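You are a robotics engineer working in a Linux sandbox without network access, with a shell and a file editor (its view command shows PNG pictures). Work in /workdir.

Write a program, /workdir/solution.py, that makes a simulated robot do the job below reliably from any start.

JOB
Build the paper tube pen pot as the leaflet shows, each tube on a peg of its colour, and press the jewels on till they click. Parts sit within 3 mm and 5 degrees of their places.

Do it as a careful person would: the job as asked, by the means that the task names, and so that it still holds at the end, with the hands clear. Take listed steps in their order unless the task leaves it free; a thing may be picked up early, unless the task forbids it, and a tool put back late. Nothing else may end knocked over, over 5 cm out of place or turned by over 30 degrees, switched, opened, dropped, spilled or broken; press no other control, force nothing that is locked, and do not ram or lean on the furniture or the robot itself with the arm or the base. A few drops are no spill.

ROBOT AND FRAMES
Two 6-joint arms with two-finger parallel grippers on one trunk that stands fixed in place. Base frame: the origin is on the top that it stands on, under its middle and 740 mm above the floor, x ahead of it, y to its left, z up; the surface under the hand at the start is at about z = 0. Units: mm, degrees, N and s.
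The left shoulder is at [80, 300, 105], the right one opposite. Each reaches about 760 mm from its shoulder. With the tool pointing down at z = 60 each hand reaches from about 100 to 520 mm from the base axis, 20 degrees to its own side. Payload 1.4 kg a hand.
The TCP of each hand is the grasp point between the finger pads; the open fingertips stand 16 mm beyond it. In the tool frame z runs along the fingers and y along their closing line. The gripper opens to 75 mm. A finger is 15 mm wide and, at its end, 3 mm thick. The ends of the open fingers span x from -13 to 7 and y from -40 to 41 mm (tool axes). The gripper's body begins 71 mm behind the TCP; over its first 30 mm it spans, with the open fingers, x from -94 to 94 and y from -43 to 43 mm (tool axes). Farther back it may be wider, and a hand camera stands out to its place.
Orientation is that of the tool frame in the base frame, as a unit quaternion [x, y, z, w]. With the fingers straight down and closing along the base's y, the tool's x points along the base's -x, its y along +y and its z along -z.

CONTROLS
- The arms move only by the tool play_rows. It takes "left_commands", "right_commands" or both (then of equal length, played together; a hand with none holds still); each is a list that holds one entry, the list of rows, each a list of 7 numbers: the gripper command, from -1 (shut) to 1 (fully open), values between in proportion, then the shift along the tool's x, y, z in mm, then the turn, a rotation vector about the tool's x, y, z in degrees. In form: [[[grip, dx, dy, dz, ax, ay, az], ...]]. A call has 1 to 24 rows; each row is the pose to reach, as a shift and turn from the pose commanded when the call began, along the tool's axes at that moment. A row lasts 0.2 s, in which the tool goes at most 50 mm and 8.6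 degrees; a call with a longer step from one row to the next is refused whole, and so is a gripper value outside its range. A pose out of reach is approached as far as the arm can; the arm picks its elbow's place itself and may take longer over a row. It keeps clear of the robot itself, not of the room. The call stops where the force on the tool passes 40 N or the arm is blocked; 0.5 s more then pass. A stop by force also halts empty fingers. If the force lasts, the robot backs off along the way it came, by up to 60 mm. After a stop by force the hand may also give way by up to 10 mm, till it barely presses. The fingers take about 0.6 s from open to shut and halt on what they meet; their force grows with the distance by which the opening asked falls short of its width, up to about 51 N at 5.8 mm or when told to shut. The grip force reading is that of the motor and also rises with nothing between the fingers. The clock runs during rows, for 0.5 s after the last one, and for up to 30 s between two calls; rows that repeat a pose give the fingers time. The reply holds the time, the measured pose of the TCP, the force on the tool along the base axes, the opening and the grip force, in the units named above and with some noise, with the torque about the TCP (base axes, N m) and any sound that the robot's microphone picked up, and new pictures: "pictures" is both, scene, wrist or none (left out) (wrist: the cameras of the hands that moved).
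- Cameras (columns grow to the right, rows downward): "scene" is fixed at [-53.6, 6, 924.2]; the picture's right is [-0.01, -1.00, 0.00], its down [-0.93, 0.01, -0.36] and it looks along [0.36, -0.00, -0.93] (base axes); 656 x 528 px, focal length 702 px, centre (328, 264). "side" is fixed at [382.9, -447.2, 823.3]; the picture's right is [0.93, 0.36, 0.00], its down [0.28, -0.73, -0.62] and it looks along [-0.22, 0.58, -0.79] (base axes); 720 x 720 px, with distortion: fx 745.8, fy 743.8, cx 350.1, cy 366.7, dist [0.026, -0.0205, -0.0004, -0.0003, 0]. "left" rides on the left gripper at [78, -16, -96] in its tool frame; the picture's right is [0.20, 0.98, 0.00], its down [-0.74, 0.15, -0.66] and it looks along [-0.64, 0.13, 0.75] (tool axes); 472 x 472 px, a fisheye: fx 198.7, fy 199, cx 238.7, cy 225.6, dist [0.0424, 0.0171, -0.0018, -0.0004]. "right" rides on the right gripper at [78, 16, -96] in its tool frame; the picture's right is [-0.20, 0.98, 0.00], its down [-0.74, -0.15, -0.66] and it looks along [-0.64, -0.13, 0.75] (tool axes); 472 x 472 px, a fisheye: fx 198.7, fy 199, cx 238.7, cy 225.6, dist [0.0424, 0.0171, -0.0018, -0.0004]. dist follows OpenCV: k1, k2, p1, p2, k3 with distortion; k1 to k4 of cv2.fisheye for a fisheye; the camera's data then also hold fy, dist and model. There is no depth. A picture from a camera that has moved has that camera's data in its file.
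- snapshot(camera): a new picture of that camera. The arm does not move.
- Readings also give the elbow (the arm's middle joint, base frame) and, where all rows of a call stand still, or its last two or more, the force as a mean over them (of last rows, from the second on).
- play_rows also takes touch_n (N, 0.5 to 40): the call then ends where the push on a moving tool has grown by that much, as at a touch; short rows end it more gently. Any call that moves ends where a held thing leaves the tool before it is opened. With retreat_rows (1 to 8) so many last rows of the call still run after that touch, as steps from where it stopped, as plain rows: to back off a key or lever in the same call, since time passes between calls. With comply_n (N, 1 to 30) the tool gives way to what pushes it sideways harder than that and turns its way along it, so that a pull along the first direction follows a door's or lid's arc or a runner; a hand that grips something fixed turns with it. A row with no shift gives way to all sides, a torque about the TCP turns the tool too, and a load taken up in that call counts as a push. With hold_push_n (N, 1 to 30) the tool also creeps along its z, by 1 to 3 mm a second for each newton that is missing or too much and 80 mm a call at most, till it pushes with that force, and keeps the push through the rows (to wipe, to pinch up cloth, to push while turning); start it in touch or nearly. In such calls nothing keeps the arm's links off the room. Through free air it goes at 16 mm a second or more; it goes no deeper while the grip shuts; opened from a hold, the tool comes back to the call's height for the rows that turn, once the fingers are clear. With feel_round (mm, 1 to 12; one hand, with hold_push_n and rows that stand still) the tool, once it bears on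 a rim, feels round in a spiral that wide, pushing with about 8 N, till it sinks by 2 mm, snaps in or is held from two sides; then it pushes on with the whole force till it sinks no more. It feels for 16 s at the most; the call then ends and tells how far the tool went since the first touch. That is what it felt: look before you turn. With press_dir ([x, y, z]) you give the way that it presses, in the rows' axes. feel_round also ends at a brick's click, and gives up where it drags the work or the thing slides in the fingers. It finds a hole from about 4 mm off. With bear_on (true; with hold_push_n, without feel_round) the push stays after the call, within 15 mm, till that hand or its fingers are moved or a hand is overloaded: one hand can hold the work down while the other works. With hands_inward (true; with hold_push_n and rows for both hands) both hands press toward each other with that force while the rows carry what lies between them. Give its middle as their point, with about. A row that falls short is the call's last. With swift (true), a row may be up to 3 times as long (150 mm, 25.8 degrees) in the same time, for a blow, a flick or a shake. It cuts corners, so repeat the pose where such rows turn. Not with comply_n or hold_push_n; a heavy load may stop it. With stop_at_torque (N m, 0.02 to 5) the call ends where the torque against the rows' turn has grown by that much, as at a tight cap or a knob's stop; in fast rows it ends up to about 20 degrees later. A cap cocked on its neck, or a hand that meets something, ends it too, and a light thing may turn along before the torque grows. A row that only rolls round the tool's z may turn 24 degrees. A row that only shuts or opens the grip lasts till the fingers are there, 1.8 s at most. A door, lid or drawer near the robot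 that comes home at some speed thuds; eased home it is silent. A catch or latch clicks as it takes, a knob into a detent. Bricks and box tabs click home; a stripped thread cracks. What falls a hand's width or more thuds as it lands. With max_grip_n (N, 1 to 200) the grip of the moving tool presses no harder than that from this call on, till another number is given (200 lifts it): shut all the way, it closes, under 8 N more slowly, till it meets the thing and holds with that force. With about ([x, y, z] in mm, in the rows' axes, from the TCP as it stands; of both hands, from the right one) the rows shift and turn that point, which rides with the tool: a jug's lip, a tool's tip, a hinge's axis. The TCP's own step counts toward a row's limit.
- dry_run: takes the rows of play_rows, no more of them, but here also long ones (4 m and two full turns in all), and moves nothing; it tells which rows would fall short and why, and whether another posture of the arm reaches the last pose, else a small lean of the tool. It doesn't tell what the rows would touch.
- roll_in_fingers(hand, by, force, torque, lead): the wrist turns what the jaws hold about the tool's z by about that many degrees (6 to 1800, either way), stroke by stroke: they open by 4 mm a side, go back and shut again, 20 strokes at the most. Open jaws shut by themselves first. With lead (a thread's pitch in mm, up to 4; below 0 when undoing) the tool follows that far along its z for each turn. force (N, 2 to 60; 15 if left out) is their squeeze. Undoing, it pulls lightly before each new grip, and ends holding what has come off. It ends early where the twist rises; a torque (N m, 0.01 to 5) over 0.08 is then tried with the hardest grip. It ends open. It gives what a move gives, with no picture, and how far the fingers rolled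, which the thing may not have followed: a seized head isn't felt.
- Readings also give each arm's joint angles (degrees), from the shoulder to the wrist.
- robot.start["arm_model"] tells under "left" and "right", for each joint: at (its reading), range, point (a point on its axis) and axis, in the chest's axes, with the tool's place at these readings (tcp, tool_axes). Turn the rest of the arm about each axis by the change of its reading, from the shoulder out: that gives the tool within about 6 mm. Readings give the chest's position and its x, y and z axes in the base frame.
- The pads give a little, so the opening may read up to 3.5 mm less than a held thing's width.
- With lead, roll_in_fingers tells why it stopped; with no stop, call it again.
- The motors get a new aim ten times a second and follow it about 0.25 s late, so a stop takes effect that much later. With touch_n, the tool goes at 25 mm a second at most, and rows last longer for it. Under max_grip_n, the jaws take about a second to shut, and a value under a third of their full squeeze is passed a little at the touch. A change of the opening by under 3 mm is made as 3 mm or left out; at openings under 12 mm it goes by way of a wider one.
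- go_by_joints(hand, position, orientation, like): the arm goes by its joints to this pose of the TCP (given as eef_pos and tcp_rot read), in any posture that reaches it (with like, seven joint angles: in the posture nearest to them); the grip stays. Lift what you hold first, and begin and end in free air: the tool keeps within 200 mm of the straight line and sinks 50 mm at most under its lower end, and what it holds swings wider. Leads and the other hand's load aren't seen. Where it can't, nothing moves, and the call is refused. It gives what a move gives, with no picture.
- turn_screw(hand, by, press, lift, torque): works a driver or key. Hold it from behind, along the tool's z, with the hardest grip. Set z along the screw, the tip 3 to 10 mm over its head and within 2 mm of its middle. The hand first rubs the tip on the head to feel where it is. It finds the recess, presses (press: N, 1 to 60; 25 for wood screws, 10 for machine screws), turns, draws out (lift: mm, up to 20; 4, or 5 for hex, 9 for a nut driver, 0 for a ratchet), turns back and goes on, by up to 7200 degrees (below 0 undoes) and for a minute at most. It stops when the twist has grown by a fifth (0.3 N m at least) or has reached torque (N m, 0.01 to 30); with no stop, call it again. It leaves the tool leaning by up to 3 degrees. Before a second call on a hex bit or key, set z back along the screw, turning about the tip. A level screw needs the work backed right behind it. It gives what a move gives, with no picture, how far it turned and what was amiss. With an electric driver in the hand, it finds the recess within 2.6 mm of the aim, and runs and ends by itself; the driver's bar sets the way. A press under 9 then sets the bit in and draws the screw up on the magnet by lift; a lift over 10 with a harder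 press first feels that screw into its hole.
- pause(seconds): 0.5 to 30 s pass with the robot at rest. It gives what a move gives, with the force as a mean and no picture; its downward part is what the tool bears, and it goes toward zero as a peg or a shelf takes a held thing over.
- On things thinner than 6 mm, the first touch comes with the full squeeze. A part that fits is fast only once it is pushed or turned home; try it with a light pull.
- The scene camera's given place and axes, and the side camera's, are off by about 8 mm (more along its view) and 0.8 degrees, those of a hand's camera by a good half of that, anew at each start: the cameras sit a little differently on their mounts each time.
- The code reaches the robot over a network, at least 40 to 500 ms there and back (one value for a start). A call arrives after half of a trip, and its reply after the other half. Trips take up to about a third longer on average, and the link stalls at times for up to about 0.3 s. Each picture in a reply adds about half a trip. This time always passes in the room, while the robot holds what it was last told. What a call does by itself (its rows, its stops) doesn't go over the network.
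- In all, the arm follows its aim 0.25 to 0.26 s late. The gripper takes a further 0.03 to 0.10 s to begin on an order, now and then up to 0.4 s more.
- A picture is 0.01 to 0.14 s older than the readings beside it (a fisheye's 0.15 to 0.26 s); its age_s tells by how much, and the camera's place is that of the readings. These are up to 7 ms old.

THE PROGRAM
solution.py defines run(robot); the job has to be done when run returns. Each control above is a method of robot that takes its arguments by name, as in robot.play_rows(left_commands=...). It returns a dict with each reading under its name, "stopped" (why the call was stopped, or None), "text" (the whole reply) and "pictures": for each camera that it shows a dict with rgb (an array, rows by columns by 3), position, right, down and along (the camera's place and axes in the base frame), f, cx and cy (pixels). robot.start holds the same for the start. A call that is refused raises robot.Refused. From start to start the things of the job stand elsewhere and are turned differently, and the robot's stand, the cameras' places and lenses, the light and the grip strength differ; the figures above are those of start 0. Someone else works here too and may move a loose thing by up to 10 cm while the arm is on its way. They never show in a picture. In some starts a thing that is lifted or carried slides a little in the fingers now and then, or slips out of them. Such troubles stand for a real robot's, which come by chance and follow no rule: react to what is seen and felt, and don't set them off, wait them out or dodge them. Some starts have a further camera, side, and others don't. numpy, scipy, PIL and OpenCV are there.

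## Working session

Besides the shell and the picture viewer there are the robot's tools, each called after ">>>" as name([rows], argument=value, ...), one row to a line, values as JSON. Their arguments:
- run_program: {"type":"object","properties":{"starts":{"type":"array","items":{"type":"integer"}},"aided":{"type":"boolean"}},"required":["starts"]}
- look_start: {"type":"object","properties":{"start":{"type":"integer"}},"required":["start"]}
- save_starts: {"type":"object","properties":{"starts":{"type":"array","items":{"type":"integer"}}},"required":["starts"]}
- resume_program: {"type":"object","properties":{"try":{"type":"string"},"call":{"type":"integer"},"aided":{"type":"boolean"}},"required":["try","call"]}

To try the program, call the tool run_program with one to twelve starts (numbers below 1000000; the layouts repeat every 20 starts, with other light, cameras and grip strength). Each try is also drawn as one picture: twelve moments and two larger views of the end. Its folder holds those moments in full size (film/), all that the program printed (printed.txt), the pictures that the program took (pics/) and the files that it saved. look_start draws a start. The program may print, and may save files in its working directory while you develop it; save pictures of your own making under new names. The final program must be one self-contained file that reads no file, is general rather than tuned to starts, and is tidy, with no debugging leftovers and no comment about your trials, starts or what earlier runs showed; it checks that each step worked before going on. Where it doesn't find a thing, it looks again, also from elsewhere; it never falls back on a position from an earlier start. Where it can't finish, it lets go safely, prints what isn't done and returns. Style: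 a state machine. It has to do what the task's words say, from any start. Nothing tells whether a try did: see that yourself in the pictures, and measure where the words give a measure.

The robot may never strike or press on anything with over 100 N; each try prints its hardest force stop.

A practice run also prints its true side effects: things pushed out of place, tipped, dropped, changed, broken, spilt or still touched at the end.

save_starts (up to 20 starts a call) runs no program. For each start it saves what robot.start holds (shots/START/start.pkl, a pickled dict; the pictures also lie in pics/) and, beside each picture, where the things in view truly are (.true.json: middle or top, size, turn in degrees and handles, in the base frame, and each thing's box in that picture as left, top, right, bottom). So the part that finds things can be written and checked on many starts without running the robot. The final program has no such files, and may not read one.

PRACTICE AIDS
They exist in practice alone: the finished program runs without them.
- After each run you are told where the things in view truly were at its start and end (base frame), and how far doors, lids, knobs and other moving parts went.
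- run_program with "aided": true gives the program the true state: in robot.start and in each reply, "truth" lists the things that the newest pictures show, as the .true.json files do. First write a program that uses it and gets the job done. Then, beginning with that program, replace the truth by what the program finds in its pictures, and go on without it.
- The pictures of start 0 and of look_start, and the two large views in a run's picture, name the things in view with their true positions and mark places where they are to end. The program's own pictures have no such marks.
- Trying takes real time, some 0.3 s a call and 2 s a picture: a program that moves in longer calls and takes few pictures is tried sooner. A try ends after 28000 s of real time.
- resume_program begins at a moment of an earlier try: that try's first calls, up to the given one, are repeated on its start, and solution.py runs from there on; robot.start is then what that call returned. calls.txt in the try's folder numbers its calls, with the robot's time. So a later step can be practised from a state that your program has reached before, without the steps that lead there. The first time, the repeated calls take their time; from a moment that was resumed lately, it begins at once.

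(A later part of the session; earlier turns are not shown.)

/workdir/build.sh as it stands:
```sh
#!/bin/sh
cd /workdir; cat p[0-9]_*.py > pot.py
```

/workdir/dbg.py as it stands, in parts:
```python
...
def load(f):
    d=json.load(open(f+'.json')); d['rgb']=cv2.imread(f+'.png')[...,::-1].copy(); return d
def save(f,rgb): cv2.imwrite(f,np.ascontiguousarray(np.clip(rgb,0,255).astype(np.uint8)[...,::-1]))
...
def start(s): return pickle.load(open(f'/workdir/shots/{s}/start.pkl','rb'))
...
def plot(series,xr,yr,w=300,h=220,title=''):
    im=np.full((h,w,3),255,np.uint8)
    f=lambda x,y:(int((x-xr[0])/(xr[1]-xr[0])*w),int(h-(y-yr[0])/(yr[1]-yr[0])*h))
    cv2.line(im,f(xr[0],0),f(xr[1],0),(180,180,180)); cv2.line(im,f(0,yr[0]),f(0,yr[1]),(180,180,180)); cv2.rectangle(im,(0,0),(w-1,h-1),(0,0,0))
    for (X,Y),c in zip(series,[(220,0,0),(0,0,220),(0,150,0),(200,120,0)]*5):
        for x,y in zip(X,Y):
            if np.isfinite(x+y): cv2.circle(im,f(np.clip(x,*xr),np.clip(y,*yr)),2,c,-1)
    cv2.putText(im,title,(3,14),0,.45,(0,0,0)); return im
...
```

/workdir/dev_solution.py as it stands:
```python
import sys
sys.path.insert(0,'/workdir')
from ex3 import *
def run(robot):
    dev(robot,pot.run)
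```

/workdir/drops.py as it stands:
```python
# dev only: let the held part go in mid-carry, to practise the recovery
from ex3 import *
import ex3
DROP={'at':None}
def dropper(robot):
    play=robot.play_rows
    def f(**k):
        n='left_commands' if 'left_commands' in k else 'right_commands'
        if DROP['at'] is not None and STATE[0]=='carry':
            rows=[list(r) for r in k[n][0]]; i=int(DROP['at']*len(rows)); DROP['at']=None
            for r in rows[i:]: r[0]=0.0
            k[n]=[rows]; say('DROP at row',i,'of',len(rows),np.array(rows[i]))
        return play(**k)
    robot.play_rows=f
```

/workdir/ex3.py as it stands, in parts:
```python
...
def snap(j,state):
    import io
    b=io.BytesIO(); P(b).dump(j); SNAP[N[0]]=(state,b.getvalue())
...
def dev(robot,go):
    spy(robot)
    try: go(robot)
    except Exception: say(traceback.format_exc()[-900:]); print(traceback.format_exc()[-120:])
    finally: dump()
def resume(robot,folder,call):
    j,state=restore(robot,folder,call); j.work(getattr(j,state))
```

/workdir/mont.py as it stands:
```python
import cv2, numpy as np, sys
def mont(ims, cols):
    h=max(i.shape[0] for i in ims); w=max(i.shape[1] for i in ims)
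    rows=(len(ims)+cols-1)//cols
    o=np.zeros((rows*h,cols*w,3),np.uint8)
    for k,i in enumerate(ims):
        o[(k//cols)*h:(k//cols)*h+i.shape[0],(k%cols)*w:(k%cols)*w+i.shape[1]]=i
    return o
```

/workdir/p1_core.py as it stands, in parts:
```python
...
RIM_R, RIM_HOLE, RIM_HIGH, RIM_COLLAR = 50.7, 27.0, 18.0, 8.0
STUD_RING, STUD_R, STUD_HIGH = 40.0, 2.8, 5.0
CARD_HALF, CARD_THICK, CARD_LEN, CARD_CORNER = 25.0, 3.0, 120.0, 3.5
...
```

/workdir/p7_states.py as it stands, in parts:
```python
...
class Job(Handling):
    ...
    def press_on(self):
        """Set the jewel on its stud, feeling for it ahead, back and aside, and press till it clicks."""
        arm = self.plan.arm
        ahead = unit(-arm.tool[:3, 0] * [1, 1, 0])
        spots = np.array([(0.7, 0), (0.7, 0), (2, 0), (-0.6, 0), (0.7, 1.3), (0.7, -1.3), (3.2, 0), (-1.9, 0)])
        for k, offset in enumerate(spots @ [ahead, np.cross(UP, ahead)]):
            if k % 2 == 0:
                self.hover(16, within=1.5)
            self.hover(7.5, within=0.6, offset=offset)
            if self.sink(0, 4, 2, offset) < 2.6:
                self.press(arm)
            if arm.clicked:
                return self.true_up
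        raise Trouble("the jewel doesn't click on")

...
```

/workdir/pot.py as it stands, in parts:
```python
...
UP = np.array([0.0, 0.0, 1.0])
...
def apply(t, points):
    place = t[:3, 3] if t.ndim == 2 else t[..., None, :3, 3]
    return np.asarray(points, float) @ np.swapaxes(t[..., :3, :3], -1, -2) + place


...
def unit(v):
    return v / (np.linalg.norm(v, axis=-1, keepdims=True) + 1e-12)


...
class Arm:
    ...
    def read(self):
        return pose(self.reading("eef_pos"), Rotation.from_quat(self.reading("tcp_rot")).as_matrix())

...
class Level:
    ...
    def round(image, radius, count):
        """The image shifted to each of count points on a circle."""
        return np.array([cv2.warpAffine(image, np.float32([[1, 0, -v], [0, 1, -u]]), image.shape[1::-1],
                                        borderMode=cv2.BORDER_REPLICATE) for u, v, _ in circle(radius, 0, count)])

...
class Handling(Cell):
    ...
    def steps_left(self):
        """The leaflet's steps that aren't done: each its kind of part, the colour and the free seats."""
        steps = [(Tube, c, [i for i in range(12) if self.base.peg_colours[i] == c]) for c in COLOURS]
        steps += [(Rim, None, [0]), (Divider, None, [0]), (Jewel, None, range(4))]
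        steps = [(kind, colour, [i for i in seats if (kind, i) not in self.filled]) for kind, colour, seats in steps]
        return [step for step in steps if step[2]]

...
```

```bash
cd /workdir && cut -c1-200 $(ls -d runs/03* | tail -1)/out.txt
```

```text
560s #234     watch v0 d=[-0.1 -0.2  1.2  0.  -0.5 -0.1] gain=0.00 op=2.2 off=[ 1.4  0.7 41.6] tilt=0.9 F=[0.0, -0.8, -1.3]
562s #235     watch v1 d=[ 0.  -0.1 -0.1  0.1  0.  -0. ] gain=0.00 op=2.2 off=[-0.3  0.7 43.4] tilt=0.2 F=[-0.2, -0.1, -0.5]
563s #236     watch v2 d=[-0.  0.  0.  0. -0.  0.] gain=0.00 op=2.2 off=[-0.7 -0.1 42.2] tilt=0.2 F=[-1.2, -0.7, 0.7]
567s #237    TEXT ["stopped in row 12 (right hand): the force on the tool changed by as much as was asked; the commanded pose now lies on the row's line, as far along as "] [-0.8, -0.8, -0.6]
567s #237     watch v3 d=[ 0.4 -0.  -2.9  0.   1.2  0. ] gain=0.00 op=2.2 off=[ 0.5  3.3 11. ] tilt=0.6 F=[-0.8, -0.8, -0.6]
570s #239   placed v4 [ 0.  -3.4 12.3 -4.  -0.   0. ] 0.06 False
574s #240   placed v5 [ 0.  -7.5  8.7 -6.  -0.   0. ] 0.92 False
578s #241   placed v6 [ 0.  -7.5  8.7 -6.  -0.   0. ] 0.89 False
594s #249     watch v14 d=[-0.2  0.   1.8 -0.2 -0.8 -0.1] gain=0.00 op=2.2 off=[-3.4  0.3 38.6] tilt=0.4 F=[-0.4, 0.9, 0.3]
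595s #250     watch v15 d=[-0.  -0.   0.1  0.1 -0.   0. ] gain=0.00 op=2.2 off=[-0.4  2.  44.9] tilt=0.7 F=[0.4, -1.6, 0.4]
597s #251     watch v16 d=[ 0.   0.1 -0.1 -0.1  0.  -0. ] gain=0.00 op=2.2 off=[ 0.   0.1 41.4] tilt=0.3 F=[-0.8, 0.2, -0.3]
600s #252    TEXT ["stopped in row 12 (right hand): the force on the tool changed by as much as was asked; the commanded pose now lies on the row's line, as far along as "] [-0.7, -0.4, -0.6]
600s #252     watch v17 d=[ 0.3  0.  -2.4  0.1  1.   0.1] gain=0.00 op=2.2 off=[ 0.   2.  11.5] tilt=0.1 F=[-0.7, -0.4, -0.6]
604s #254   placed v18 [ 0.  -7.5 13.5 -5.  -0.   0. ] 0.06 False
608s #255   placed v19 [ 0.  -5.4  9.3 -4.  -0.   0. ] 0.94 False
612s #256   placed v20 [ 0.  -5.4  9.3 -4.  -0.   0. ] 0.92 False
626s #263     watch v27 d=[ 0.  0.  0. -0.  0. -0.] gain=0.01 op=2.2 off=[-1.4 -0.8 42.4] tilt=0.6 F=[0.0, 1.1, -0.5]
627s #264     watch v28 d=[-0.  0. -0.  0. -0.  0.] gain=0.00 op=2.2 off=[-2.  -0.2 41.2] tilt=0.1 F=[-1.0, 0.6, 0.5]
629s #265     watch v29 d=[ 0. -0.  0.  0. -0.  0.] gain=0.00 op=2.2 off=[-0.7 -0.  41.8] tilt=0.1 F=[0.4, 0.4, -0.7]
632s #266     watch v30 d=[ 0.  0.  0. -0.  0. -0.] gain=0.00 op=2.2 off=[0.2 0.7 1.3] tilt=0.4 F=[0.5, 0.2, 0.3]
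636s #268   placed v31 [ 0.  -0.3  5.2 -3.  -0.   0. ] 0.05 False
639s #269   placed v32 [ 0.  -1.1 -1.  -1.  -0.   0. ] 0.87 True
639s #269 cpu 6
```

```bash
cd /workdir && python - <<'E'
import pickle
for r in ('030_start152','030_start153','030_start156','030_start160'):
    S=pickle.load(open(f'/workdir/runs/{r}/snap.pkl','rb')); M={m[0]:m[4]['time_s'] for m in pickle.load(open(f'/workdir/runs/{r}/moves.pkl','rb'))}
    print(r,[(k,M.get(k)) for k,v in S.items() if v[0]=='choose'][:13])
E
cat > tests.py <<'E'
# dev only: resume tests keyed by the moment they begin at
from drops import *
import glob
class Stop(BaseException): pass
def where(robot,folders):
    for f in folders:
        S=pickle.load(open(f'/workdir/runs/{f}/snap.pkl','rb'))
        for m in pickle.load(open(f'/workdir/runs/{f}/moves.pkl','rb')):
            if m[0] in S and abs(m[4]['time_s']-robot.start['time_s'])<.06 and np.allclose(m[4]['left_eef_pos'],robot.start['left_eef_pos'],atol=.5): return f,m[0]
def droptest(robot,cases):
    f,call=where(robot,{c[0] for c in cases}); dropper(robot); DROP['at']=cases[f,call]; first=[]
    def hook(j):
        step=j.steps_left()[0][:2] if j.steps_left() else None
        first.append(step)
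        if step!=first[0]: raise Stop
    HOOK['choose']=hook
    try: dev(robot,lambda r: resume(r,f,call))
    except Stop: pass
E
```

```text
030_start152 [(13, None), (27, 79.1), (40, 105.8), (55, 134.2), (68, 160.5), (80, 185.3), (95, 215.2), (108, 244.6), (121, 271.6), (133, 298.5), (145, 323.9), (160, 354.6), (173, 381.5)]
030_start153 [(12, None), (28, 86.5), (41, 116.2), (54, 147.7), (67, 181.2), (82, 213.4), (97, 246.1), (109, 276.1), (121, 307.3), (136, 343.0), (149, 373.8), (164, 407.1), (178, 442.8)]
030_start156 [(13, None), (28, 93.5), (42, 126.5), (56, 164.0), (69, 198.6), (82, 229.9), (95, 262.6), (107, 295.1), (119, 324.5), (131, 357.3), (143, 388.4), (156, 421.4), (169, 457.5)]
030_start160 [(13, None), (27, 83.4), (41, 110.6), (55, 138.2), (69, 171.8), (83, 198.7), (95, 223.8), (107, 251.8), (121, 281.4), (134, 310.8), (148, 338.6), (162, 370.3), (179, 402.4)]
```

```bash
cd /workdir && cat > solution.py <<'E'
import sys
sys.path.insert(0,'/workdir')
from tests import *
def run(robot):
    droptest(robot,{('030_start152',55):.5,('030_start153',54):.7,('030_start156',56):.35,('030_start160',55):.85})
E
sed -i 's/if step!=first\[0\]: raise Stop/if step!=first[0]: raise Stop/' tests.py; grep -n "cleared" ex3.py | head -1
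```

```text
(no output)
```

>>> resume_program(try="030_start152", call=55)

```text
start 152: the program ran to its end; ended at 244 s after 35 calls; force stops 0; side effects: none; picture: runs/032_start152/film.png
truly, at the start (base frame, mm): gold paper tube middle [304.0, 165.0, 53.0], turned -90.0 degrees; black paper tube middle [249.0, 112.0, 53.0], turned -90.0 degrees; purple paper tube middle [249.0, -171.0, 53.0], turned -90.0 degrees; purple paper tube middle [304.0, 218.0, 53.0], turned -90.0 degrees; black paper tube middle [304.0, -171.0, 53.0], turned -90.0 degrees; gold paper tube middle [249.0, 218.0, 53.0], turned -90.0 degrees; gold paper tube middle [249.0, -118.0, 53.0], turned -90.0 degrees; black paper tube middle [249.0, -224.0, 53.0], turned -90.0 degrees; purple paper tube middle [304.0, -224.0, 53.0], turned -90.0 degrees; purple paper tube middle [249.0, 165.0, 53.0], turned -90.0 degrees; black paper tube middle [304.0, 112.0, 53.0], turned -90.0 degrees; gold paper tube middle [304.0, -118.0, 53.0], turned -90.0 degrees; glitter rim middle [416.0, 175.0, 20.0], turned 41.0 degrees; pot divider middle [409.0, -3.0, 68.0], turned -90.0 degrees; red jewel middle [453.0, -175.0, 16.0], turned 6.0 degrees; red jewel middle [373.0, -25.0, 16.0], turned -12.0 degrees
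truly, at the end (base frame, mm): gold paper tube middle [276.0, -42.0, 67.0], turned -134.0 degrees; black paper tube middle [249.0, 112.0, 53.0], turned -90.0 degrees; purple paper tube middle [249.0, -171.0, 53.0], turned -90.0 degrees; purple paper tube middle [304.0, 218.0, 53.0], turned -90.0 degrees; black paper tube middle [304.0, -171.0, 53.0], turned -90.0 degrees; gold paper tube middle [298.0, 36.0, 67.0], turned -116.0 degrees; gold paper tube middle [276.0, 36.0, 67.0], turned -120.0 degrees; black paper tube middle [249.0, -224.0, 53.0], turned -90.0 degrees; purple paper tube middle [304.0, -224.0, 53.0], turned -90.0 degrees; purple paper tube middle [249.0, 165.0, 53.0], turned -90.0 degrees; black paper tube middle [304.0, 112.0, 53.0], turned -90.0 degrees; gold paper tube middle [298.0, -42.0, 67.0], turned -87.0 degrees; glitter rim middle [416.0, 175.0, 20.0], turned 41.0 degrees; pot divider middle [409.0, -3.0, 68.0], turned -90.0 degrees; red jewel middle [453.0, -175.0, 16.0], turned 6.0 degrees; red jewel middle [373.0, -25.0, 16.0], turned -12.0 degrees
```

>>> resume_program(try="030_start153", call=54)

```text
start 153: the program ran to its end; ended at 509 s after 122 calls; force stops 0; side effects: none; picture: runs/033_start153/film.png
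truly, at the start (base frame, mm): gold paper tube middle [304.0, 315.0, 53.0], turned -90.0 degrees; black paper tube middle [249.0, 262.0, 53.0], turned -90.0 degrees; purple paper tube middle [249.0, -21.0, 53.0], turned -90.0 degrees; purple paper tube middle [304.0, 368.0, 53.0], turned -90.0 degrees; black paper tube middle [304.0, -21.0, 53.0], turned -90.0 degrees; gold paper tube middle [249.0, 368.0, 53.0], turned -90.0 degrees; gold paper tube middle [249.0, 32.0, 53.0], turned -90.0 degrees; black paper tube middle [249.0, -74.0, 53.0], turned -90.0 degrees; purple paper tube middle [304.0, -74.0, 53.0], turned -90.0 degrees; purple paper tube middle [249.0, 315.0, 53.0], turned -90.0 degrees; black paper tube middle [304.0, 262.0, 53.0], turned -90.0 degrees; gold paper tube middle [304.0, 32.0, 53.0], turned -90.0 degrees; glitter rim middle [420.0, 330.0, 20.0], turned -141.0 degrees; pot divider middle [409.0, 147.0, 68.0], turned -90.0 degrees; red jewel middle [505.0, -13.0, 16.0], turned 0.0 degrees; red jewel middle [497.0, 215.0, 16.0], turned -26.0 degrees
truly, at the end (base frame, mm): gold paper tube middle [276.0, 186.0, 67.0], turned -120.0 degrees; black paper tube middle [249.0, 262.0, 53.0], turned -90.0 degrees; purple paper tube middle [469.0, 146.0, 53.0], turned -45.0 degrees; purple paper tube middle [304.0, 368.0, 53.0], turned -90.0 degrees; black paper tube middle [467.0, 88.0, 53.0], turned -74.0 degrees; gold paper tube middle [297.0, 186.0, 67.0], turned -120.0 degrees; gold paper tube middle [298.0, 108.0, 67.0], turned -35.0 degrees; black paper tube middle [249.0, -74.0, 53.0], turned -90.0 degrees; purple paper tube middle [304.0, -74.0, 53.0], turned -90.0 degrees; purple paper tube middle [249.0, 315.0, 53.0], turned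 -90.0 degrees; black paper tube middle [304.0, 262.0, 53.0], turned -90.0 degrees; gold paper tube middle [277.0, 108.0, 67.0], turned -90.0 degrees; glitter rim middle [420.0, 330.0, 20.0], turned -141.0 degrees; pot divider middle [409.0, 147.0, 68.0], turned -90.0 degrees; red jewel middle [505.0, -13.0, 16.0], turned 0.0 degrees; red jewel middle [497.0, 215.0, 16.0], turned -26.0 degrees
```

>>> resume_program(try="030_start156", call=56)

```text
start 156: the program ran to its end; ended at 287 s after 34 calls; force stops 0; side effects: none; picture: runs/034_start156/film.png
truly, at the start (base frame, mm): gold paper tube middle [254.0, 265.0, 53.0], turned -90.0 degrees; black paper tube middle [199.0, 212.0, 53.0], turned -90.0 degrees; purple paper tube middle [199.0, -71.0, 53.0], turned -90.0 degrees; purple paper tube middle [254.0, 318.0, 53.0], turned -90.0 degrees; black paper tube middle [254.0, -71.0, 53.0], turned -90.0 degrees; gold paper tube middle [199.0, 318.0, 53.0], turned -90.0 degrees; gold paper tube middle [199.0, -18.0, 53.0], turned -90.0 degrees; black paper tube middle [199.0, -124.0, 53.0], turned -90.0 degrees; purple paper tube middle [254.0, -124.0, 53.0], turned -90.0 degrees; purple paper tube middle [199.0, 265.0, 53.0], turned -90.0 degrees; black paper tube middle [254.0, 212.0, 53.0], turned -90.0 degrees; gold paper tube middle [254.0, -18.0, 53.0], turned -90.0 degrees; glitter rim middle [366.0, 267.0, 20.0], turned -170.0 degrees; pot divider middle [359.0, 97.0, 68.0], turned -90.0 degrees; red jewel middle [404.0, 96.0, 16.0], turned 149.0 degrees; red jewel middle [450.0, -97.0, 16.0], turned -96.0 degrees
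truly, at the end (base frame, mm): gold paper tube middle [226.0, 136.0, 67.0], turned -119.0 degrees; black paper tube middle [199.0, 212.0, 53.0], turned -90.0 degrees; purple paper tube middle [199.0, -71.0, 53.0], turned -90.0 degrees; purple paper tube middle [254.0, 318.0, 53.0], turned -90.0 degrees; black paper tube middle [254.0, -71.0, 53.0], turned -90.0 degrees; gold paper tube middle [247.0, 58.0, 67.0], turned -63.0 degrees; gold paper tube middle [247.0, 136.0, 67.0], turned -97.0 degrees; black paper tube middle [199.0, -124.0, 53.0], turned -90.0 degrees; purple paper tube middle [254.0, -124.0, 53.0], turned -90.0 degrees; purple paper tube middle [199.0, 265.0, 53.0], turned -90.0 degrees; black paper tube middle [254.0, 212.0, 53.0], turned -90.0 degrees; gold paper tube middle [227.0, 58.0, 67.0], turned -90.0 degrees; glitter rim middle [366.0, 267.0, 20.0], turned -170.0 degrees; pot divider middle [359.0, 97.0, 68.0], turned -90.0 degrees; red jewel middle [404.0, 96.0, 16.0], turned 149.0 degrees; red jewel middle [450.0, -97.0, 16.0], turned -96.0 degrees
```

>>> resume_program(try="030_start160", call=55)

```text
start 160: the program ran to its end; ended at 347 s after 78 calls; force stops 0; side effects: none; picture: runs/035_start160/film.png
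truly, at the start (base frame, mm): gold paper tube middle [254.0, 215.0, 53.0], turned -90.0 degrees; black paper tube middle [199.0, 162.0, 53.0], turned -90.0 degrees; purple paper tube middle [199.0, -121.0, 53.0], turned -90.0 degrees; purple paper tube middle [254.0, 268.0, 53.0], turned -90.0 degrees; black paper tube middle [254.0, -121.0, 53.0], turned -90.0 degrees; gold paper tube middle [199.0, 268.0, 53.0], turned -90.0 degrees; gold paper tube middle [199.0, -68.0, 53.0], turned -90.0 degrees; black paper tube middle [199.0, -174.0, 53.0], turned -90.0 degrees; purple paper tube middle [254.0, -174.0, 53.0], turned -90.0 degrees; purple paper tube middle [199.0, 215.0, 53.0], turned -90.0 degrees; black paper tube middle [254.0, 162.0, 53.0], turned -90.0 degrees; gold paper tube middle [254.0, -68.0, 53.0], turned -90.0 degrees; glitter rim middle [393.0, 200.0, 20.0], turned -102.0 degrees; pot divider middle [359.0, 47.0, 68.0], turned -90.0 degrees; red jewel middle [406.0, 107.0, 16.0], turned -178.0 degrees; red jewel middle [452.0, -35.0, 16.0], turned 99.0 degrees
truly, at the end (base frame, mm): gold paper tube middle [248.0, 86.0, 67.0], turned -134.0 degrees; black paper tube middle [199.0, 162.0, 53.0], turned -90.0 degrees; purple paper tube middle [199.0, -121.0, 53.0], turned -90.0 degrees; purple paper tube middle [254.0, 268.0, 53.0], turned -90.0 degrees; black paper tube middle [254.0, -121.0, 53.0], turned -90.0 degrees; gold paper tube middle [227.0, 8.0, 67.0], turned 27.0 degrees; gold paper tube middle [227.0, 86.0, 67.0], turned -105.0 degrees; black paper tube middle [199.0, -174.0, 53.0], turned -90.0 degrees; purple paper tube middle [254.0, -174.0, 53.0], turned -90.0 degrees; purple paper tube middle [199.0, 215.0, 53.0],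 turned -90.0 degrees; black paper tube middle [254.0, 162.0, 53.0], turned -90.0 degrees; gold paper tube middle [248.0, 8.0, 67.0], turned -75.0 degrees; glitter rim middle [393.0, 200.0, 20.0], turned -102.0 degrees; pot divider middle [359.0, 47.0, 68.0], turned -90.0 degrees; red jewel middle [406.0, 107.0, 16.0], turned -178.0 degrees; red jewel middle [452.0, -35.0, 16.0], turned 99.0 degrees
```

```bash
cd /workdir && for d in $(ls -d runs/03* | tail -4); do echo == $d; grep -vE "watch|TEXT \['?\"?stopped" $d/out.txt | cut -c1-170; done
```

```text
== runs/032_start152
0s #55 CHOOSE right gold tube at [-39.8 221.3] cost 2.1 rel -26 pitch 46
147s #61 DROP at row 4 of 9 [   0.    23.3 -120.   -47.6   15.7   -1.5   14.5]
149s #62    TEXT ['heard: thud'] [0.5, -0.4, 0.2]
149s #62 TROUBLE in carry Trouble('the tube left the fingers') v6
152s #64 STATE recover -> search
184s #75 search [('r', None), ('j', None), ('j', None), ('j', None), ('j', None), ('d', None)] 12 v15
184s #75 CHOOSE left gold tube at [ -5.9 116.2] cost 1.3 rel 41 pitch 38
232s #84   carry seat 2 turn 345.0
243s #90   placed v28 [ 0.1 -0.3  0.4  0.2  0.1  0. ] 0.82 True
243s #90 cpu 38
== runs/033_start153
0s #54 CHOOSE left gold tube at [ -39.8 -115. ] cost 1.0 rel -37 pitch 22
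162s #59 DROP at row 14 of 20 [  0.   44.1  39.8 -28.6 -27.5  -0.  -69.8]
168s #60    TEXT ['heard: thud'] [-0.3, 0.2, -0.5]
168s #60 TROUBLE in carry Trouble('the tube left the fingers') v5
170s #62 STATE recover -> search
205s #73 search [('r', None), ('j', None), ('j', None), ('j', None), ('j', None), ('d', None)] 12 v14
205s #73 CHOOSE left purple tube at [ -40.1 -168.1] cost -10.2 rel -10 pitch 22
283s #94 STATE put_down -> choose
298s #96 CHOOSE left black tube at [  15.5 -168.5] cost -10.4 rel 7 pitch 22
346s #112 STATE put_down -> choose
361s #114 CHOOSE right gold tube at [-24.3 -73.4] cost 7.0 rel 37 pitch -0
412s #137 STATE put_down -> choose
417s #138 CHOOSE right gold tube at [ 90. -75.] cost -6.8 rel 46 pitch 36
472s #161 STATE put_down -> choose
472s #161 CHOOSE right gold tube at [  90. -180.] cost 1.1 rel 6 pitch 38
494s #169   carry seat 9 turn 90.0
509s #176   placed v97 [ 0.   0.2 -0.1 -0.2  0.1 -0. ] 0.87 True
509s #176 cpu 89
== runs/034_start156
0s #56 CHOOSE left gold tube at [-39.5 221.6] cost 3.0 rel 24 pitch 22
180s #62 DROP at row 5 of 15 [   0.    -7.8 -112.1   -2.6    7.1    0.3   19.5]
185s #63    TEXT ['heard: thud'] [-1.2, 0.3, -1.0]
185s #63 TROUBLE in carry Trouble('the tube left the fingers') v6
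188s #65 STATE recover -> search
221s #76 search [('r', None), ('j', None), ('j', None), ('j', None), ('j', None), ('d', None)] 12 v15
221s #76 CHOOSE left gold tube at [ 20.9 144.2] cost 3.2 rel -44 pitch 30
271s #83   carry seat 9 turn 45.0
287s #90   placed v27 [-0.   0.1 -0.   0.2 -0.1 -0. ] 0.95 True
287s #90 cpu 31
== runs/035_start160
144s #56 CHOOSE left gold tube at [-39.7 221.7] cost 2.9 rel 30 pitch 30
159s #64 DROP at row 13 of 16 [   0.    57.7 -256.1  -26.    15.2    2.3   25.4]
163s #65 TROUBLE in carry Trouble('the tube left the fingers') v7
165s #67 STATE recover -> search
196s #78 search [('r', None), ('j', None), ('j', None), ('j', None), ('j', None), ('d', None)] 12 v16
196s #78 CHOOSE right gold tube at [-67.5 -81.4] cost 0.1 rel -21 pitch 36
269s #98 STATE put_down -> choose
272s #99 CHOOSE right gold tube at [ 180.1 -135. ] cost -7.6 rel -111 pitch -24
319s #119 STATE put_down -> choose
319s #119 CHOOSE right gold tube at [150. -90.] cost 0.8 rel -8 pitch 30
334s #126   carry seat 8 turn 45.0
347s #133   placed v63 [ 0.1 -0.2 -0.2  0.   0.   0. ] 0.84 True
347s #133 cpu 50
```

View /workdir/runs/033_start153/film.png

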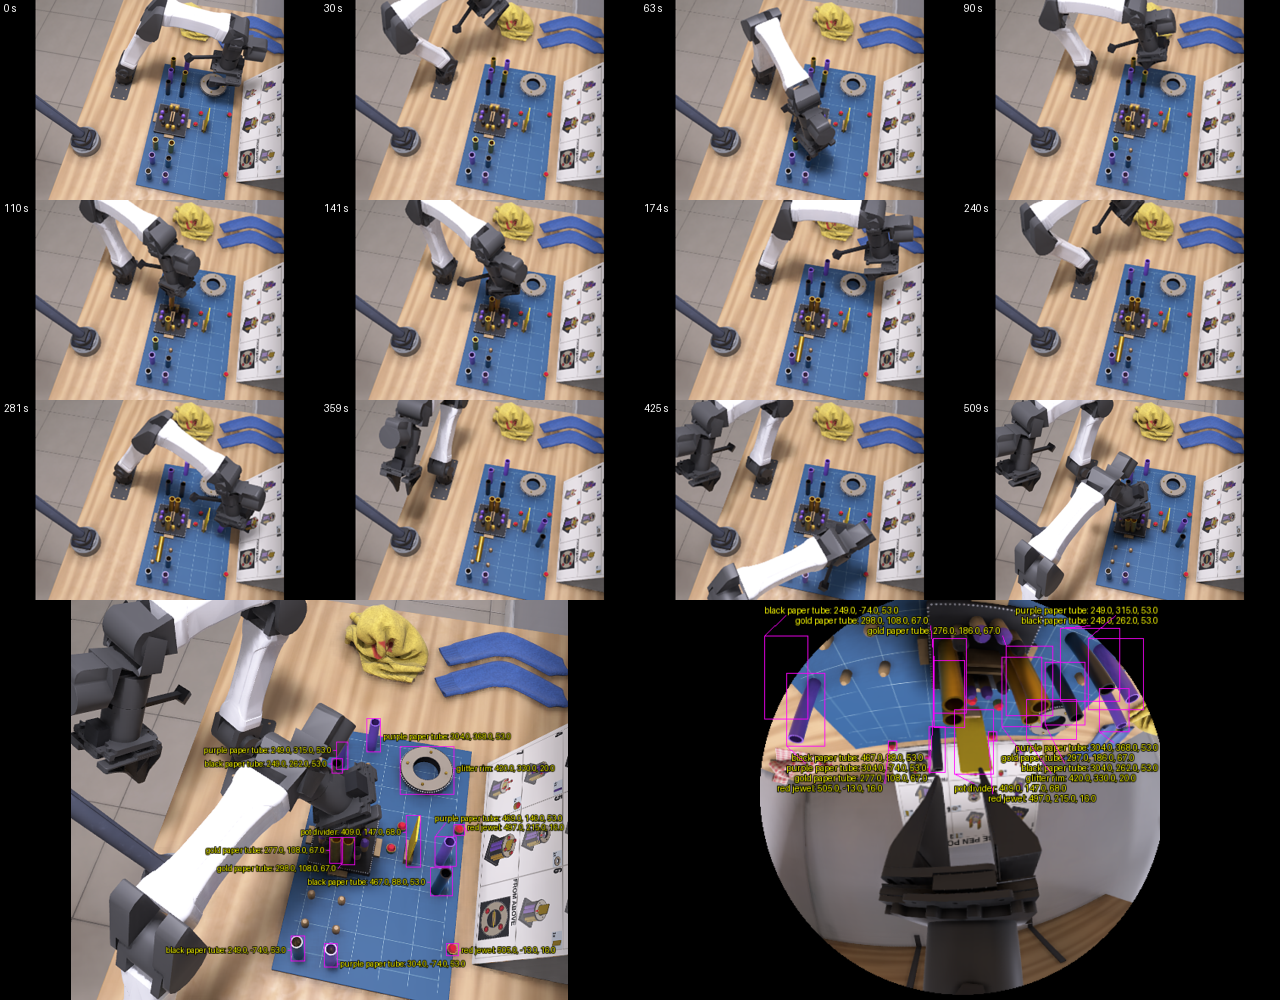

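```bash
cd /workdir && awk '/CHOOSE.*jewel/{f=1} f' runs/030_start148/out.txt | cut -c1-190 | awk '/#27[0-9]|#28[0-9]|#29[0-9]|#30[0-9]|#31[0-9]/' | head -80
```

```text
743s #270    TEXT ["stopped in row 4 (left hand): the force on the tool changed by as much as was asked; the commanded pose now lies on the row's line, as far along as th"] [0.0, 0.5, -0.6]
743s #270     watch v242 d=[-0.  0. -0.  0.  0. -0.] gain=0.00 op=16.6 off=[ 1.3 -0.4  4.4] tilt=0.4 F=[0.0, 0.5, -0.6]
743s #270       rim [ 1.2 -0.  -0.3  0.  -0.1  0.3] off [ 1.3 -0.4  4.5]
745s #271     watch v243 d=[-0.  0. -0. -0. -0.  0.] gain=0.00 op=16.6 off=[ 1.3 -0.7  7.4] tilt=0.2 F=[0.9, 0.1, -0.1]
745s #271       rim [ 1.2 -0.  -0.3  0.  -0.1  0.3] off [ 1.3 -0.7  7.4]
746s #272     watch v244 d=[ 0. -0.  0.  0.  0. -0.] gain=0.00 op=16.6 off=[ 1.1 -0.3  7.4] tilt=0.1 F=[0.6, 0.3, 0.3]
746s #272       rim [ 1.   0.  -0.3  0.  -0.1  0.3] off [ 1.3 -0.3  7.4]
748s #273     watch v245 d=[-0. -0. -0. -0.  0.  0.] gain=0.00 op=16.6 off=[-0.   0.3  7.4] tilt=0.1 F=[-0.2, -0.6, 0.5]
748s #273       rim [ 1.1 -0.  -0.3  0.  -0.1  0.3] off [-0.1  0.3  7.4]
750s #274     watch v246 d=[ 0.  0. -0.  0.  0. -0.] gain=0.00 op=16.6 off=[-0.1  0.1  7.4] tilt=0.1 F=[-0.6, 1.1, 0.1]
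750s #274       rim [ 1.1 -0.1 -0.3  0.  -0.1  0.3] off [-0.1  0.2  7.4]
751s #275     watch v247 d=[-0.  0.  0. -0. -0.  0.] gain=0.00 op=16.6 off=[ 0.8 -0.4  7.3] tilt=0.3 F=[0.4, 0.3, -0.2]
751s #275       rim [ 1.1 -0.  -0.3  0.  -0.1  0.3] off [ 0.8 -0.6  7.2]
754s #276    TEXT ["stopped in row 5 (left hand): the force on the tool changed by as much as was asked; the commanded pose now lies on the row's line, as far along as th"] [0.6, 1.4, 0.3]
754s #276     watch v248 d=[ 0.  0. -0. -0. -0. -0.] gain=0.00 op=16.6 off=[ 0.6 -0.4  4.4] tilt=0.1 F=[0.6, 1.4, 0.3]
754s #276       rim [ 1.2  0.2 -0.3  0.  -0.1  0.3] off [ 0.5 -0.5  4.4]
756s #277     watch v249 d=[0. 0. 0. 0. 0. 0.] gain=0.00 op=16.6 off=[-0.  -0.2 15.2] tilt=0.1 F=[-1.5, 0.8, -0.6]
756s #277       rim [ 1.1 -0.  -0.2  0.  -0.1  0.2] off [ 0.  -0.  15.1]
757s #278     watch v250 d=[-0. -0. -0. -0. -0. -0.] gain=0.00 op=16.6 off=[ 1.5 -0.1  8.2] tilt=0.3 F=[0.5, 0.3, -0.2]
757s #278       rim [ 1.2  0.1 -0.3  0.  -0.1  0.2] off [ 1.5 -0.2  8.3]
759s #279     watch v251 d=[0. 0. 0. 0. 0. 0.] gain=0.00 op=16.6 off=[ 2.  -0.4  7.2] tilt=0.0 F=[0.6, -0.6, -0.1]
759s #279       rim [ 1.1  0.  -0.3  0.  -0.1  0.2] off [ 2.1 -0.3  7.1]
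761s #280    TEXT ["stopped in row 4 (left hand): the force on the tool changed by as much as was asked; the commanded pose now lies on the row's line, as far along as th"] [0.6, 0.5, 1.1]
761s #280     watch v252 d=[-0.  0.  0. -0.  0.  0.] gain=0.00 op=16.6 off=[ 2.1 -0.4  4.4] tilt=0.3 F=[0.6, 0.5, 1.1]
761s #280       rim [ 1.   0.  -0.3  0.  -0.1  0.2] off [ 2.2 -0.3  4.4]
763s #281     watch v253 d=[ 0. -0.  0.  0. -0.  0.] gain=0.00 op=16.6 off=[ 0.6 -0.4  7.2] tilt=0.1 F=[-0.3, -0.1, -0.4]
763s #281       rim [ 1.2  0.  -0.3  0.  -0.1  0.2] off [ 0.4 -0.3  7.2]
764s #282     watch v254 d=[ 0.  0.  0.  0. -0.  0.] gain=0.00 op=16.6 off=[-1.2  0.6  7.3] tilt=0.3 F=[0.4, 0.0, -0.5]
764s #282       rim [ 1.3  0.1 -0.3  0.  -0.1  0.2] off [-1.2  0.6  7.3]
766s #283     watch v255 d=[ 0. -0. -0. -0.  0. -0.] gain=0.00 op=16.6 off=[-1.5  0.2  8.1] tilt=0.2 F=[0.4, 0.3, -0.2]
766s #283       rim [ 1.2 -0.  -0.4  0.  -0.1  0.2] off [-1.4  0.3  8.2]
768s #284     watch v256 d=[0. 0. 0. 0. 0. 0.] gain=0.00 op=16.6 off=[-1.6 -0.   8.2] tilt=0.2 F=[0.6, -0.2, 0.3]
768s #284       rim [ 1.  -0.  -0.3  0.  -0.1  0.2] off [-1.4 -0.   8.1]
770s #285     watch v257 d=[ 0.  0.  0. -0.  0. -0.] gain=0.00 op=16.6 off=[-0.1 -0.5  7.5] tilt=0.2 F=[0.7, 0.4, 0.1]
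770s #285       rim [ 1.1 -0.  -0.3  0.  -0.1  0.2] off [-0.2 -0.5  7.5]
772s #286    TEXT ["stopped in row 4 (left hand): the force on the tool changed by as much as was asked; the commanded pose now lies on the row's line, as far along as th"] [-0.7, 0.7, 0.7]
772s #286     watch v258 d=[-0.  0.  0.  0.  0.  0.] gain=0.01 op=16.6 off=[0.7 0.4 4.4] tilt=0.1 F=[-0.7, 0.7, 0.7]
772s #286       rim [ 1.2  0.  -0.2  0.  -0.1  0.2] off [0.6 0.3 4.3]
774s #287     watch v259 d=[-0. -0. -0.  0. -0. -0.] gain=0.00 op=16.6 off=[ 0.7 -0.1 15.2] tilt=0.2 F=[0.3, 1.0, -0.7]
774s #287       rim [ 1.  -0.  -0.4  0.  -0.1  0.1] off [ 0.7 -0.  15.4]
776s #288     watch v260 d=[ 0.  0.  0. -0. -0.  0.] gain=0.00 op=16.6 off=[-0.4  1.   9.1] tilt=0.4 F=[-0.2, -0.6, 0.4]
776s #288       rim [ 1.   0.1 -0.3  0.  -0.1  0.1] off [-0.4  0.9  9. ]
777s #289     watch v261 d=[-0.  0. -0. -0. -0. -0.] gain=0.00 op=16.6 off=[1.6 0.9 6.6] tilt=0.2 F=[-0.2, 0.0, -0.2]
777s #289       rim [ 1.1  0.1 -0.3  0.  -0.1  0.1] off [1.6 0.9 6.6]
779s #290     watch v262 d=[ 0.  0.  0.  0.  0. -0.] gain=0.00 op=16.6 off=[1.5 0.9 6.5] tilt=0.2 F=[-0.5, -0.3, -0.3]
779s #290       rim [ 1.1  0.1 -0.3  0.  -0.1  0.1] off [1.5 0.9 6.5]
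781s #291     watch v263 d=[-0.  0. -0. -0. -0.  0.] gain=0.00 op=16.6 off=[0.9 2.  7.6] tilt=0.2 F=[-0.1, 0.7, -0.6]
781s #291       rim [ 1.2  0.1 -0.3  0.  -0.1  0.1] off [0.8 2.  7.6]
782s #292     watch v264 d=[ 0. -0.  0.  0.  0. -0.] gain=0.00 op=16.6 off=[0.7 1.2 7.9] tilt=0.2 F=[-0.1, 0.3, -0.5]
782s #292       rim [ 1.   0.1 -0.2  0.  -0.1  0.1] off [0.8 1.1 7.8]
784s #293    TEXT ["stopped in row 4 (left hand): the force on the tool changed by as much as was asked; the commanded pose now lies on the row's line, as far along as th"] [-1.5, 1.1, 0.4]
784s #293     watch v265 d=[ 0.  0.  0. -0. -0.  0.] gain=0.00 op=16.6 off=[1.3 1.  4.3] tilt=0.4 F=[-1.5, 1.1, 0.4]
784s #293       rim [ 1.2  0.1 -0.4  0.  -0.1  0.1] off [1.2 1.1 4.5]
786s #294     watch v266 d=[-0. -0. -0. -0.  0. -0.] gain=0.00 op=16.6 off=[ 0.5 -0.5  7.3] tilt=0.3 F=[0.2, 0.0, -1.2]
786s #294       rim [ 1.1 -0.  -0.4  0.  -0.1  0.1] off [ 0.5 -0.4  7.3]
788s #295     watch v267 d=[ 0.  0.  0.  0. -0.  0.] gain=0.00 op=16.6 off=[ 0.6 -1.9  7.2] tilt=0.1 F=[-1.0, 0.7, -0.2]
788s #295       rim [ 1.1  0.1 -0.3  0.  -0.1  0.1] off [ 0.6 -2.   7.1]
790s #296     watch v268 d=[-0.  0. -0. -0.  0. -0.] gain=0.00 op=16.6 off=[-0.2 -2.2  7.6] tilt=0.1 F=[-0.2, 0.1, -0.4]
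790s #296       rim [ 1.1  0.1 -0.3  0.  -0.1  0.1] off [-0.2 -2.2  7.6]
791s #297     watch v269 d=[ 0.  0. -0. -0.  0.  0.] gain=0.00 op=16.6 off=[-0.3 -2.1  7.6] tilt=0.0 F=[0.6, -0.3, 0.1]
791s #297       rim [ 1.1  0.1 -0.3  0.  -0.1  0.1] off [-0.2 -2.1  7.6]
793s #298     watch v270 d=[ 0. -0.  0.  0. -0.  0.] gain=0.00 op=16.6 off=[ 0.3 -1.5  7.5] tilt=0.1 F=[0.2, -0.3, -0.9]
793s #298       rim [ 1.1  0.1 -0.3  0.  -0.1  0.1] off [ 0.3 -1.4  7.5]
795s #299    TEXT ["stopped in row 4 (left hand): the force on the tool changed by as much as was asked; the commanded pose now lies on the row's line, as far along as th"] [-1.2, 0.7, -0.6]
795s #299     watch v271 d=[-0.  0. -0. -0.  0.  0.] gain=0.00 op=16.6 off=[ 0.2 -0.5  3.8] tilt=0.0 F=[-1.2, 0.7, -0.6]
795s #299       rim [ 2.3  0.3 -0.2  0.  -0.1  0.1] off [-1.  -0.7  3.6]
797s #300     watch v272 d=[ 0.  0.  0.  0. -0. -0.] gain=0.00 op=16.6 off=[ 0.6  0.2 15.8] tilt=0.2 F=[-0.7, 0.6, -0.5]
797s #300       rim [ 2.   0.2 -0.1  0.  -0.1  0.3] off [ 1.1  0.2 15.8]
799s #301     watch v273 d=[-0.  0. -0. -0.  0. -0.] gain=0.03 op=16.6 off=[ 3.  -0.7  8.7] tilt=0.1 F=[1.5, -0.2, -0.3]
799s #301       rim [ 2.   0.3 -0.1  0.  -0.1  0.3] off [ 2.9 -0.8  8.7]
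801s #302     watch v274 d=[ 0.  0. -0.  0. -0.  0.] gain=0.01 op=16.6 off=[ 3.4 -1.1  7. ] tilt=0.5 F=[0.0, -0.2, 0.1]
801s #302       rim [ 2.   0.2 -0.2  0.  -0.1  0.3] off [ 3.4 -1.1  7. ]
803s #303    TEXT ["stopped in row 4 (left hand): the force on the tool changed by as much as was asked; the commanded pose now lies on the row's line, as far along as th"] [-0.7, 1.1, -0.1]
803s #303     watch v275 d=[ 0.  0.  0. -0.  0. -0.] gain=0.00 op=16.6 off=[ 3.2 -0.9  4.5] tilt=0.3 F=[-0.7, 1.1, -0.1]
803s #303       rim [ 1.7  0.3 -0.3  0.  -0.1  0.3] off [ 3.6 -0.9  4.6]
804s #304     watch v276 d=[ 0. -0. -0. -0. -0.  0.] gain=0.00 op=16.6 off=[-0.9 -0.3  6.9] tilt=0.1 F=[1.7, -0.6, -0.4]
804s #304       rim [ 1.5  0.  -0.4  0.  -0.1  0.3] off [-0.7 -0.   7. ]
806s #305     watch v277 d=[ 0.  0.  0. -0.  0.  0.] gain=0.00 op=16.6 off=[-1.8  0.4  7.1] tilt=0.2 F=[0.5, -0.1, -0.6]
806s #305       rim [ 1.4 -0.  -0.2  0.  -0.1  0.3] off [-1.7  0.4  7. ]
808s #306    TEXT ["stopped in row 4 (left hand): the force on the tool changed by as much as was asked; the commanded pose now lies on the row's line, as far along as th"] [-0.8, 0.4, 1.3]
```

```bash
cd /workdir && cat > t52.py <<'E'
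import glob,re,numpy as np,collections
np.set_printoptions(precision=1,suppress=True)
C=collections.Counter()
for d in sorted(glob.glob('runs/02[58]_*')+glob.glob('runs/030_*')+glob.glob('runs/03[6-9]_*')+glob.glob('runs/04*')):
    t=open(d+'/out.txt').read()
    o=''
    for blk in t.split('CHOOSE')[1:]:
        if 'jewel' not in blk.split('\n')[0] or 'crown' not in blk: continue
        offs=[np.array(m.split(),float) for m in re.findall(r'rim \[[^]]*\] off \[([^]]*)\]',blk)]
        low=[x for x in offs if x[2]<5.3]
        C[len(low)]+=1
        h=blk.split('\n')[0]; seat=re.findall(r'carry seat (\d)',blk)
        o+=f' {len(low)}'
        if len(low)>2: o+=f'({h.split()[0][0]}{seat[-1]} p{h.split()[-1]} {low[-1]})'
    print(d[5:],o)
print(sorted(C.items()))
E
python t52.py; awk '/CHOOSE.*jewel/{f=1} f' runs/030_start148/out.txt | cut -c1-190 | awk '/#30[6-9]|#31[0-9]|#26[0-9]/' | grep -v "TEXT \[.stopped" | grep -v " watch " | head -40
```

```text
025_start117 
025_start69 
025_start74 
025_start75 
025_start76 
025_start77 
025_start78 
025_start79 
025_start88 
025_start93 
028_start140  2 1 2 2
028_start141  1 1 2 2
028_start142  1 1 1 2
028_start143  1 4(r2 p38 [2.2 1.1 1.5]) 1 2
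028_start144  2 4(r3 p14 [-0.9  0.3  1. ]) 1 4(r1 p14 [ 0.9 -1.1  1.3])
028_start145  4(l0 p14 [-0.7  1.1  1.1]) 4(l1 p14 [-1.2 -0.   1.2]) 1 2
028_start146  9(l1 p14 [ 0.8 -1.6  0.9]) 3(l2 p30 [ 3.  -1.8  0.7]) 1 2
028_start147  1 5(r1 p14 [ 1.3 -1.3  1.4]) 2 1
028_start148 
028_start149  1 2 1 2
028_start150  2 2 1 4(l0 p30 [-1.3  0.8  0.9])
028_start151  2 2 7(l3 p38 [ 4.2 -2.2  1.5]) 5(r0 p14 [-1.   0.3  1.7])
030_start148  1 1 9(l0 p14 [-0.3 -0.9  1.3]) 1
030_start152  1 1 1 1
030_start153  3(r2 p30 [2.  0.2 1.1]) 1 1 4(l0 p22 [-1.  -0.5  1.9])
030_start154  1 1 2 2
030_start155 
030_start156  1 1 1 3(l2 p38 [ 3.2 -1.2  0.6])
030_start157  4(l0 p14 [-0.7 -0.3  1.9]) 1 1 1
030_start158 
030_start159  1 1 1 2
030_start160  1 2 4(l1 p14 [-1.7  0.   1.8]) 1
030_start161  1 1 1 1
030_start162  1 4(l0 p14 [-1.4 -0.6  1.5]) 1 1
[(1, 45), (2, 21), (3, 3), (4, 10), (5, 2), (7, 1), (9, 2)]
735s #266   carry seat 0 turn 0.0
737s #267       rim [ 0.9  0.  -0.2  0.  -0.1 -0. ] off [-1.8  2.  15.7]
739s #268       rim [ 1.  -0.  -0.4  0.  -0.1  0.3] off [-0.4  0.1 16.4]
741s #269       rim [ 1.1 -0.  -0.3  0.  -0.1  0.3] off [ 1.2 -0.3  7.7]
808s #306       rim [ 1.6 -0.1 -0.3  0.  -0.1  0.3] off [-2.1  1.1  4.3]
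808s #306 TROUBLE in press_on Trouble("the jewel doesn't click on") v278
811s #307 STATE recover -> carry
814s #308   carry seat 0 turn 300.0
817s #309       rim [ 1.   0.4 -0.2  0.  -0.1 -0.2] off [-0.  -0.4 14.5]
818s #310       rim [ 1.1  0.4 -0.1  0.  -0.1 -0.2] off [-0.4 -0.3  8.5]
820s #311       rim [ 1.   0.4 -0.2  0.  -0.1 -0.2] off [ 0.3 -0.5  7.5]
822s #312       rim [ 1.1  0.5 -0.1  0.  -0.1 -0.2] off [-0.3 -0.9  1.3]
825s #313    TEXT [] [-1.1, 0.6, 11.6]
826s #314    TEXT ['heard: snap'] [-1.3, 0.3, 13.9]
828s #315       crown v285 [ 1.3 -0.1  0.  -0.   0.  -0.5] miss 1.5
832s #317       crown v286 [ 1.1 -0.1  0.  -0.  -0.  -0.9] miss 1.6
832s #317   placed v286 [-0.4 -0.2  0.4  0.  -0.   0. ] 0.88 True
832s #317 CHOOSE left  jewel at [ 195.3 -183.1] cost 3.8 rel -3 pitch 30
```

```bash
cd /workdir && cat > t53.py <<'E'
import glob,re,pickle,pot
from dbg import *
from pot import *
R=[]
for d in sorted(glob.glob('runs/02[58]_*')+glob.glob('runs/030_*')+glob.glob('runs/03[6-9]_*')+glob.glob('runs/04*')):
    t=open(d+'/out.txt').read(); L=pickle.load(open(d+'/log.pkl','rb')); prev=None
    for m in re.finditer(r'watch v(\d+) .*\n.* rim \[[^]]*\] off \[([^]]*)\]',t):
        i=int(m[1]); off=np.array(m[2].split(),float); tool=L[i][1].tool; ahead=unit(-tool[:3,0]*[1,1,0]); o=np.array([off@ahead,off@np.cross(UP,ahead),off[2]])
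        (base,parts,fx),k,held=L[i][4:7]
        rim=[p for p in parts if p.name=='rim'][0]; out=unit((apply(tool@held,[0,0,0])-rim.spot)*[1,1,0])
        if o[2]<5.3 and prev is not None and prev[2]>5.3:
            R.append([np.degrees(np.arccos(-tool[2,2])),1 if L[i][1].arm=='left' else -1,*o,*prev[:2],out@ahead,out@np.cross(UP,ahead)])
        prev=o
R=np.array(R); np.save('v/probes.npy',R); ok=R[:,4]<2.6
ims=[]
for side in (1,-1):
    row=[]
    for lo,hi in ((0,18),(18,26),(26,34),(34,60)):
        s=(R[:,0]>lo)&(R[:,0]<=hi)&(R[:,1]==side)
        row.append(plot([(R[s&~ok,2],R[s&~ok,3]),(R[s&ok,2],R[s&ok,3])],(-4,5),(-4,4),360,320,f'side {side} pitch {lo}-{hi} ok {(s&ok).sum()}/{s.sum()}'))
        print(side,lo,hi,R[s&ok,2:4].mean(0),R[s&ok,2:4].std(0))
    ims.append(np.hstack(row))
save('v/a.png',np.vstack(ims))
A=np.c_[np.ones(ok.sum()),R[ok][:,[0,1,7,8]]]
for c in (2,3):
    x=np.linalg.lstsq(A,R[ok,c],rcond=None)[0]; print(x.round(3),(R[ok,c]-A@x).std(),R[ok,c].std())
E
python t53.py
```

```text
1 0 18 [-0.34 -0.25] [0.83 0.62]
1 18 26 [ 1.07 -0.22] [0.75 0.74]
1 26 34 [1.13 0.05] [1.04 0.75]
1 34 60 [ 2.74 -0.03] [1.42 0.52]
-1 0 18 [-0.32  0.08] [0.91 0.56]
-1 18 26 [0.36 0.51] [1.1  0.47]
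-1 26 34 [0.28 0.04] [0.6 1.1]
-1 34 60 [ 0.51 -0.54] [1.42 0.32]
[-0.9   0.05  0.32 -0.95 -0.32] 0.7111513242923253 1.1872284703282134
[-0.11  0.   -0.04  0.09 -0.8 ] 0.47585536802724043 0.7194510720792652
```

View /workdir/v/a.png

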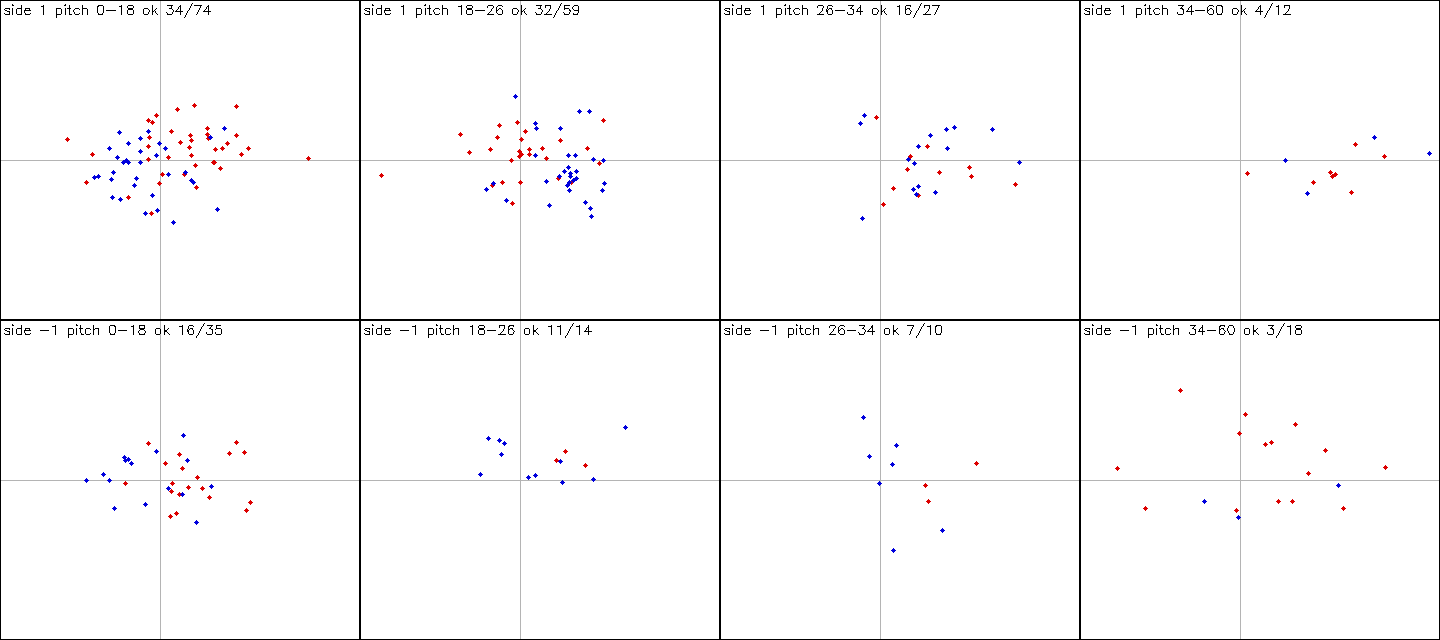

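```bash
cd /workdir && python - <<'E'
s=open('p1_core.py').read()
s=s.replace("STUD_RING, STUD_R, STUD_HIGH = 40.0, 2.8, 5.0","STUD_RING, STUD_HIGH = 39.0, 5.0")
open('p1_core.py','w').write(s)
s=open('p7_states.py').read()
s=s.replace("spots = np.array([(0.7, 0), (0.7, 0), (2, 0), (-0.6, 0), (0.7, 1.3), (0.7, -1.3), (3.2, 0), (-1.9, 0)])",
"spots = np.array([(0.2, 0), (0.2, 0), (1.4, 0), (-1, 0), (0.2, 1.2), (0.2, -1.2), (2.6, 0), (-2.2, 0)])")
open('p7_states.py','w').write(s)
E
grep -n "STUD_R\b" p[0-9]_*.py; ./build.sh; cp dev_solution.py solution.py; python -c "import pot"
```

```text
(no output)
```

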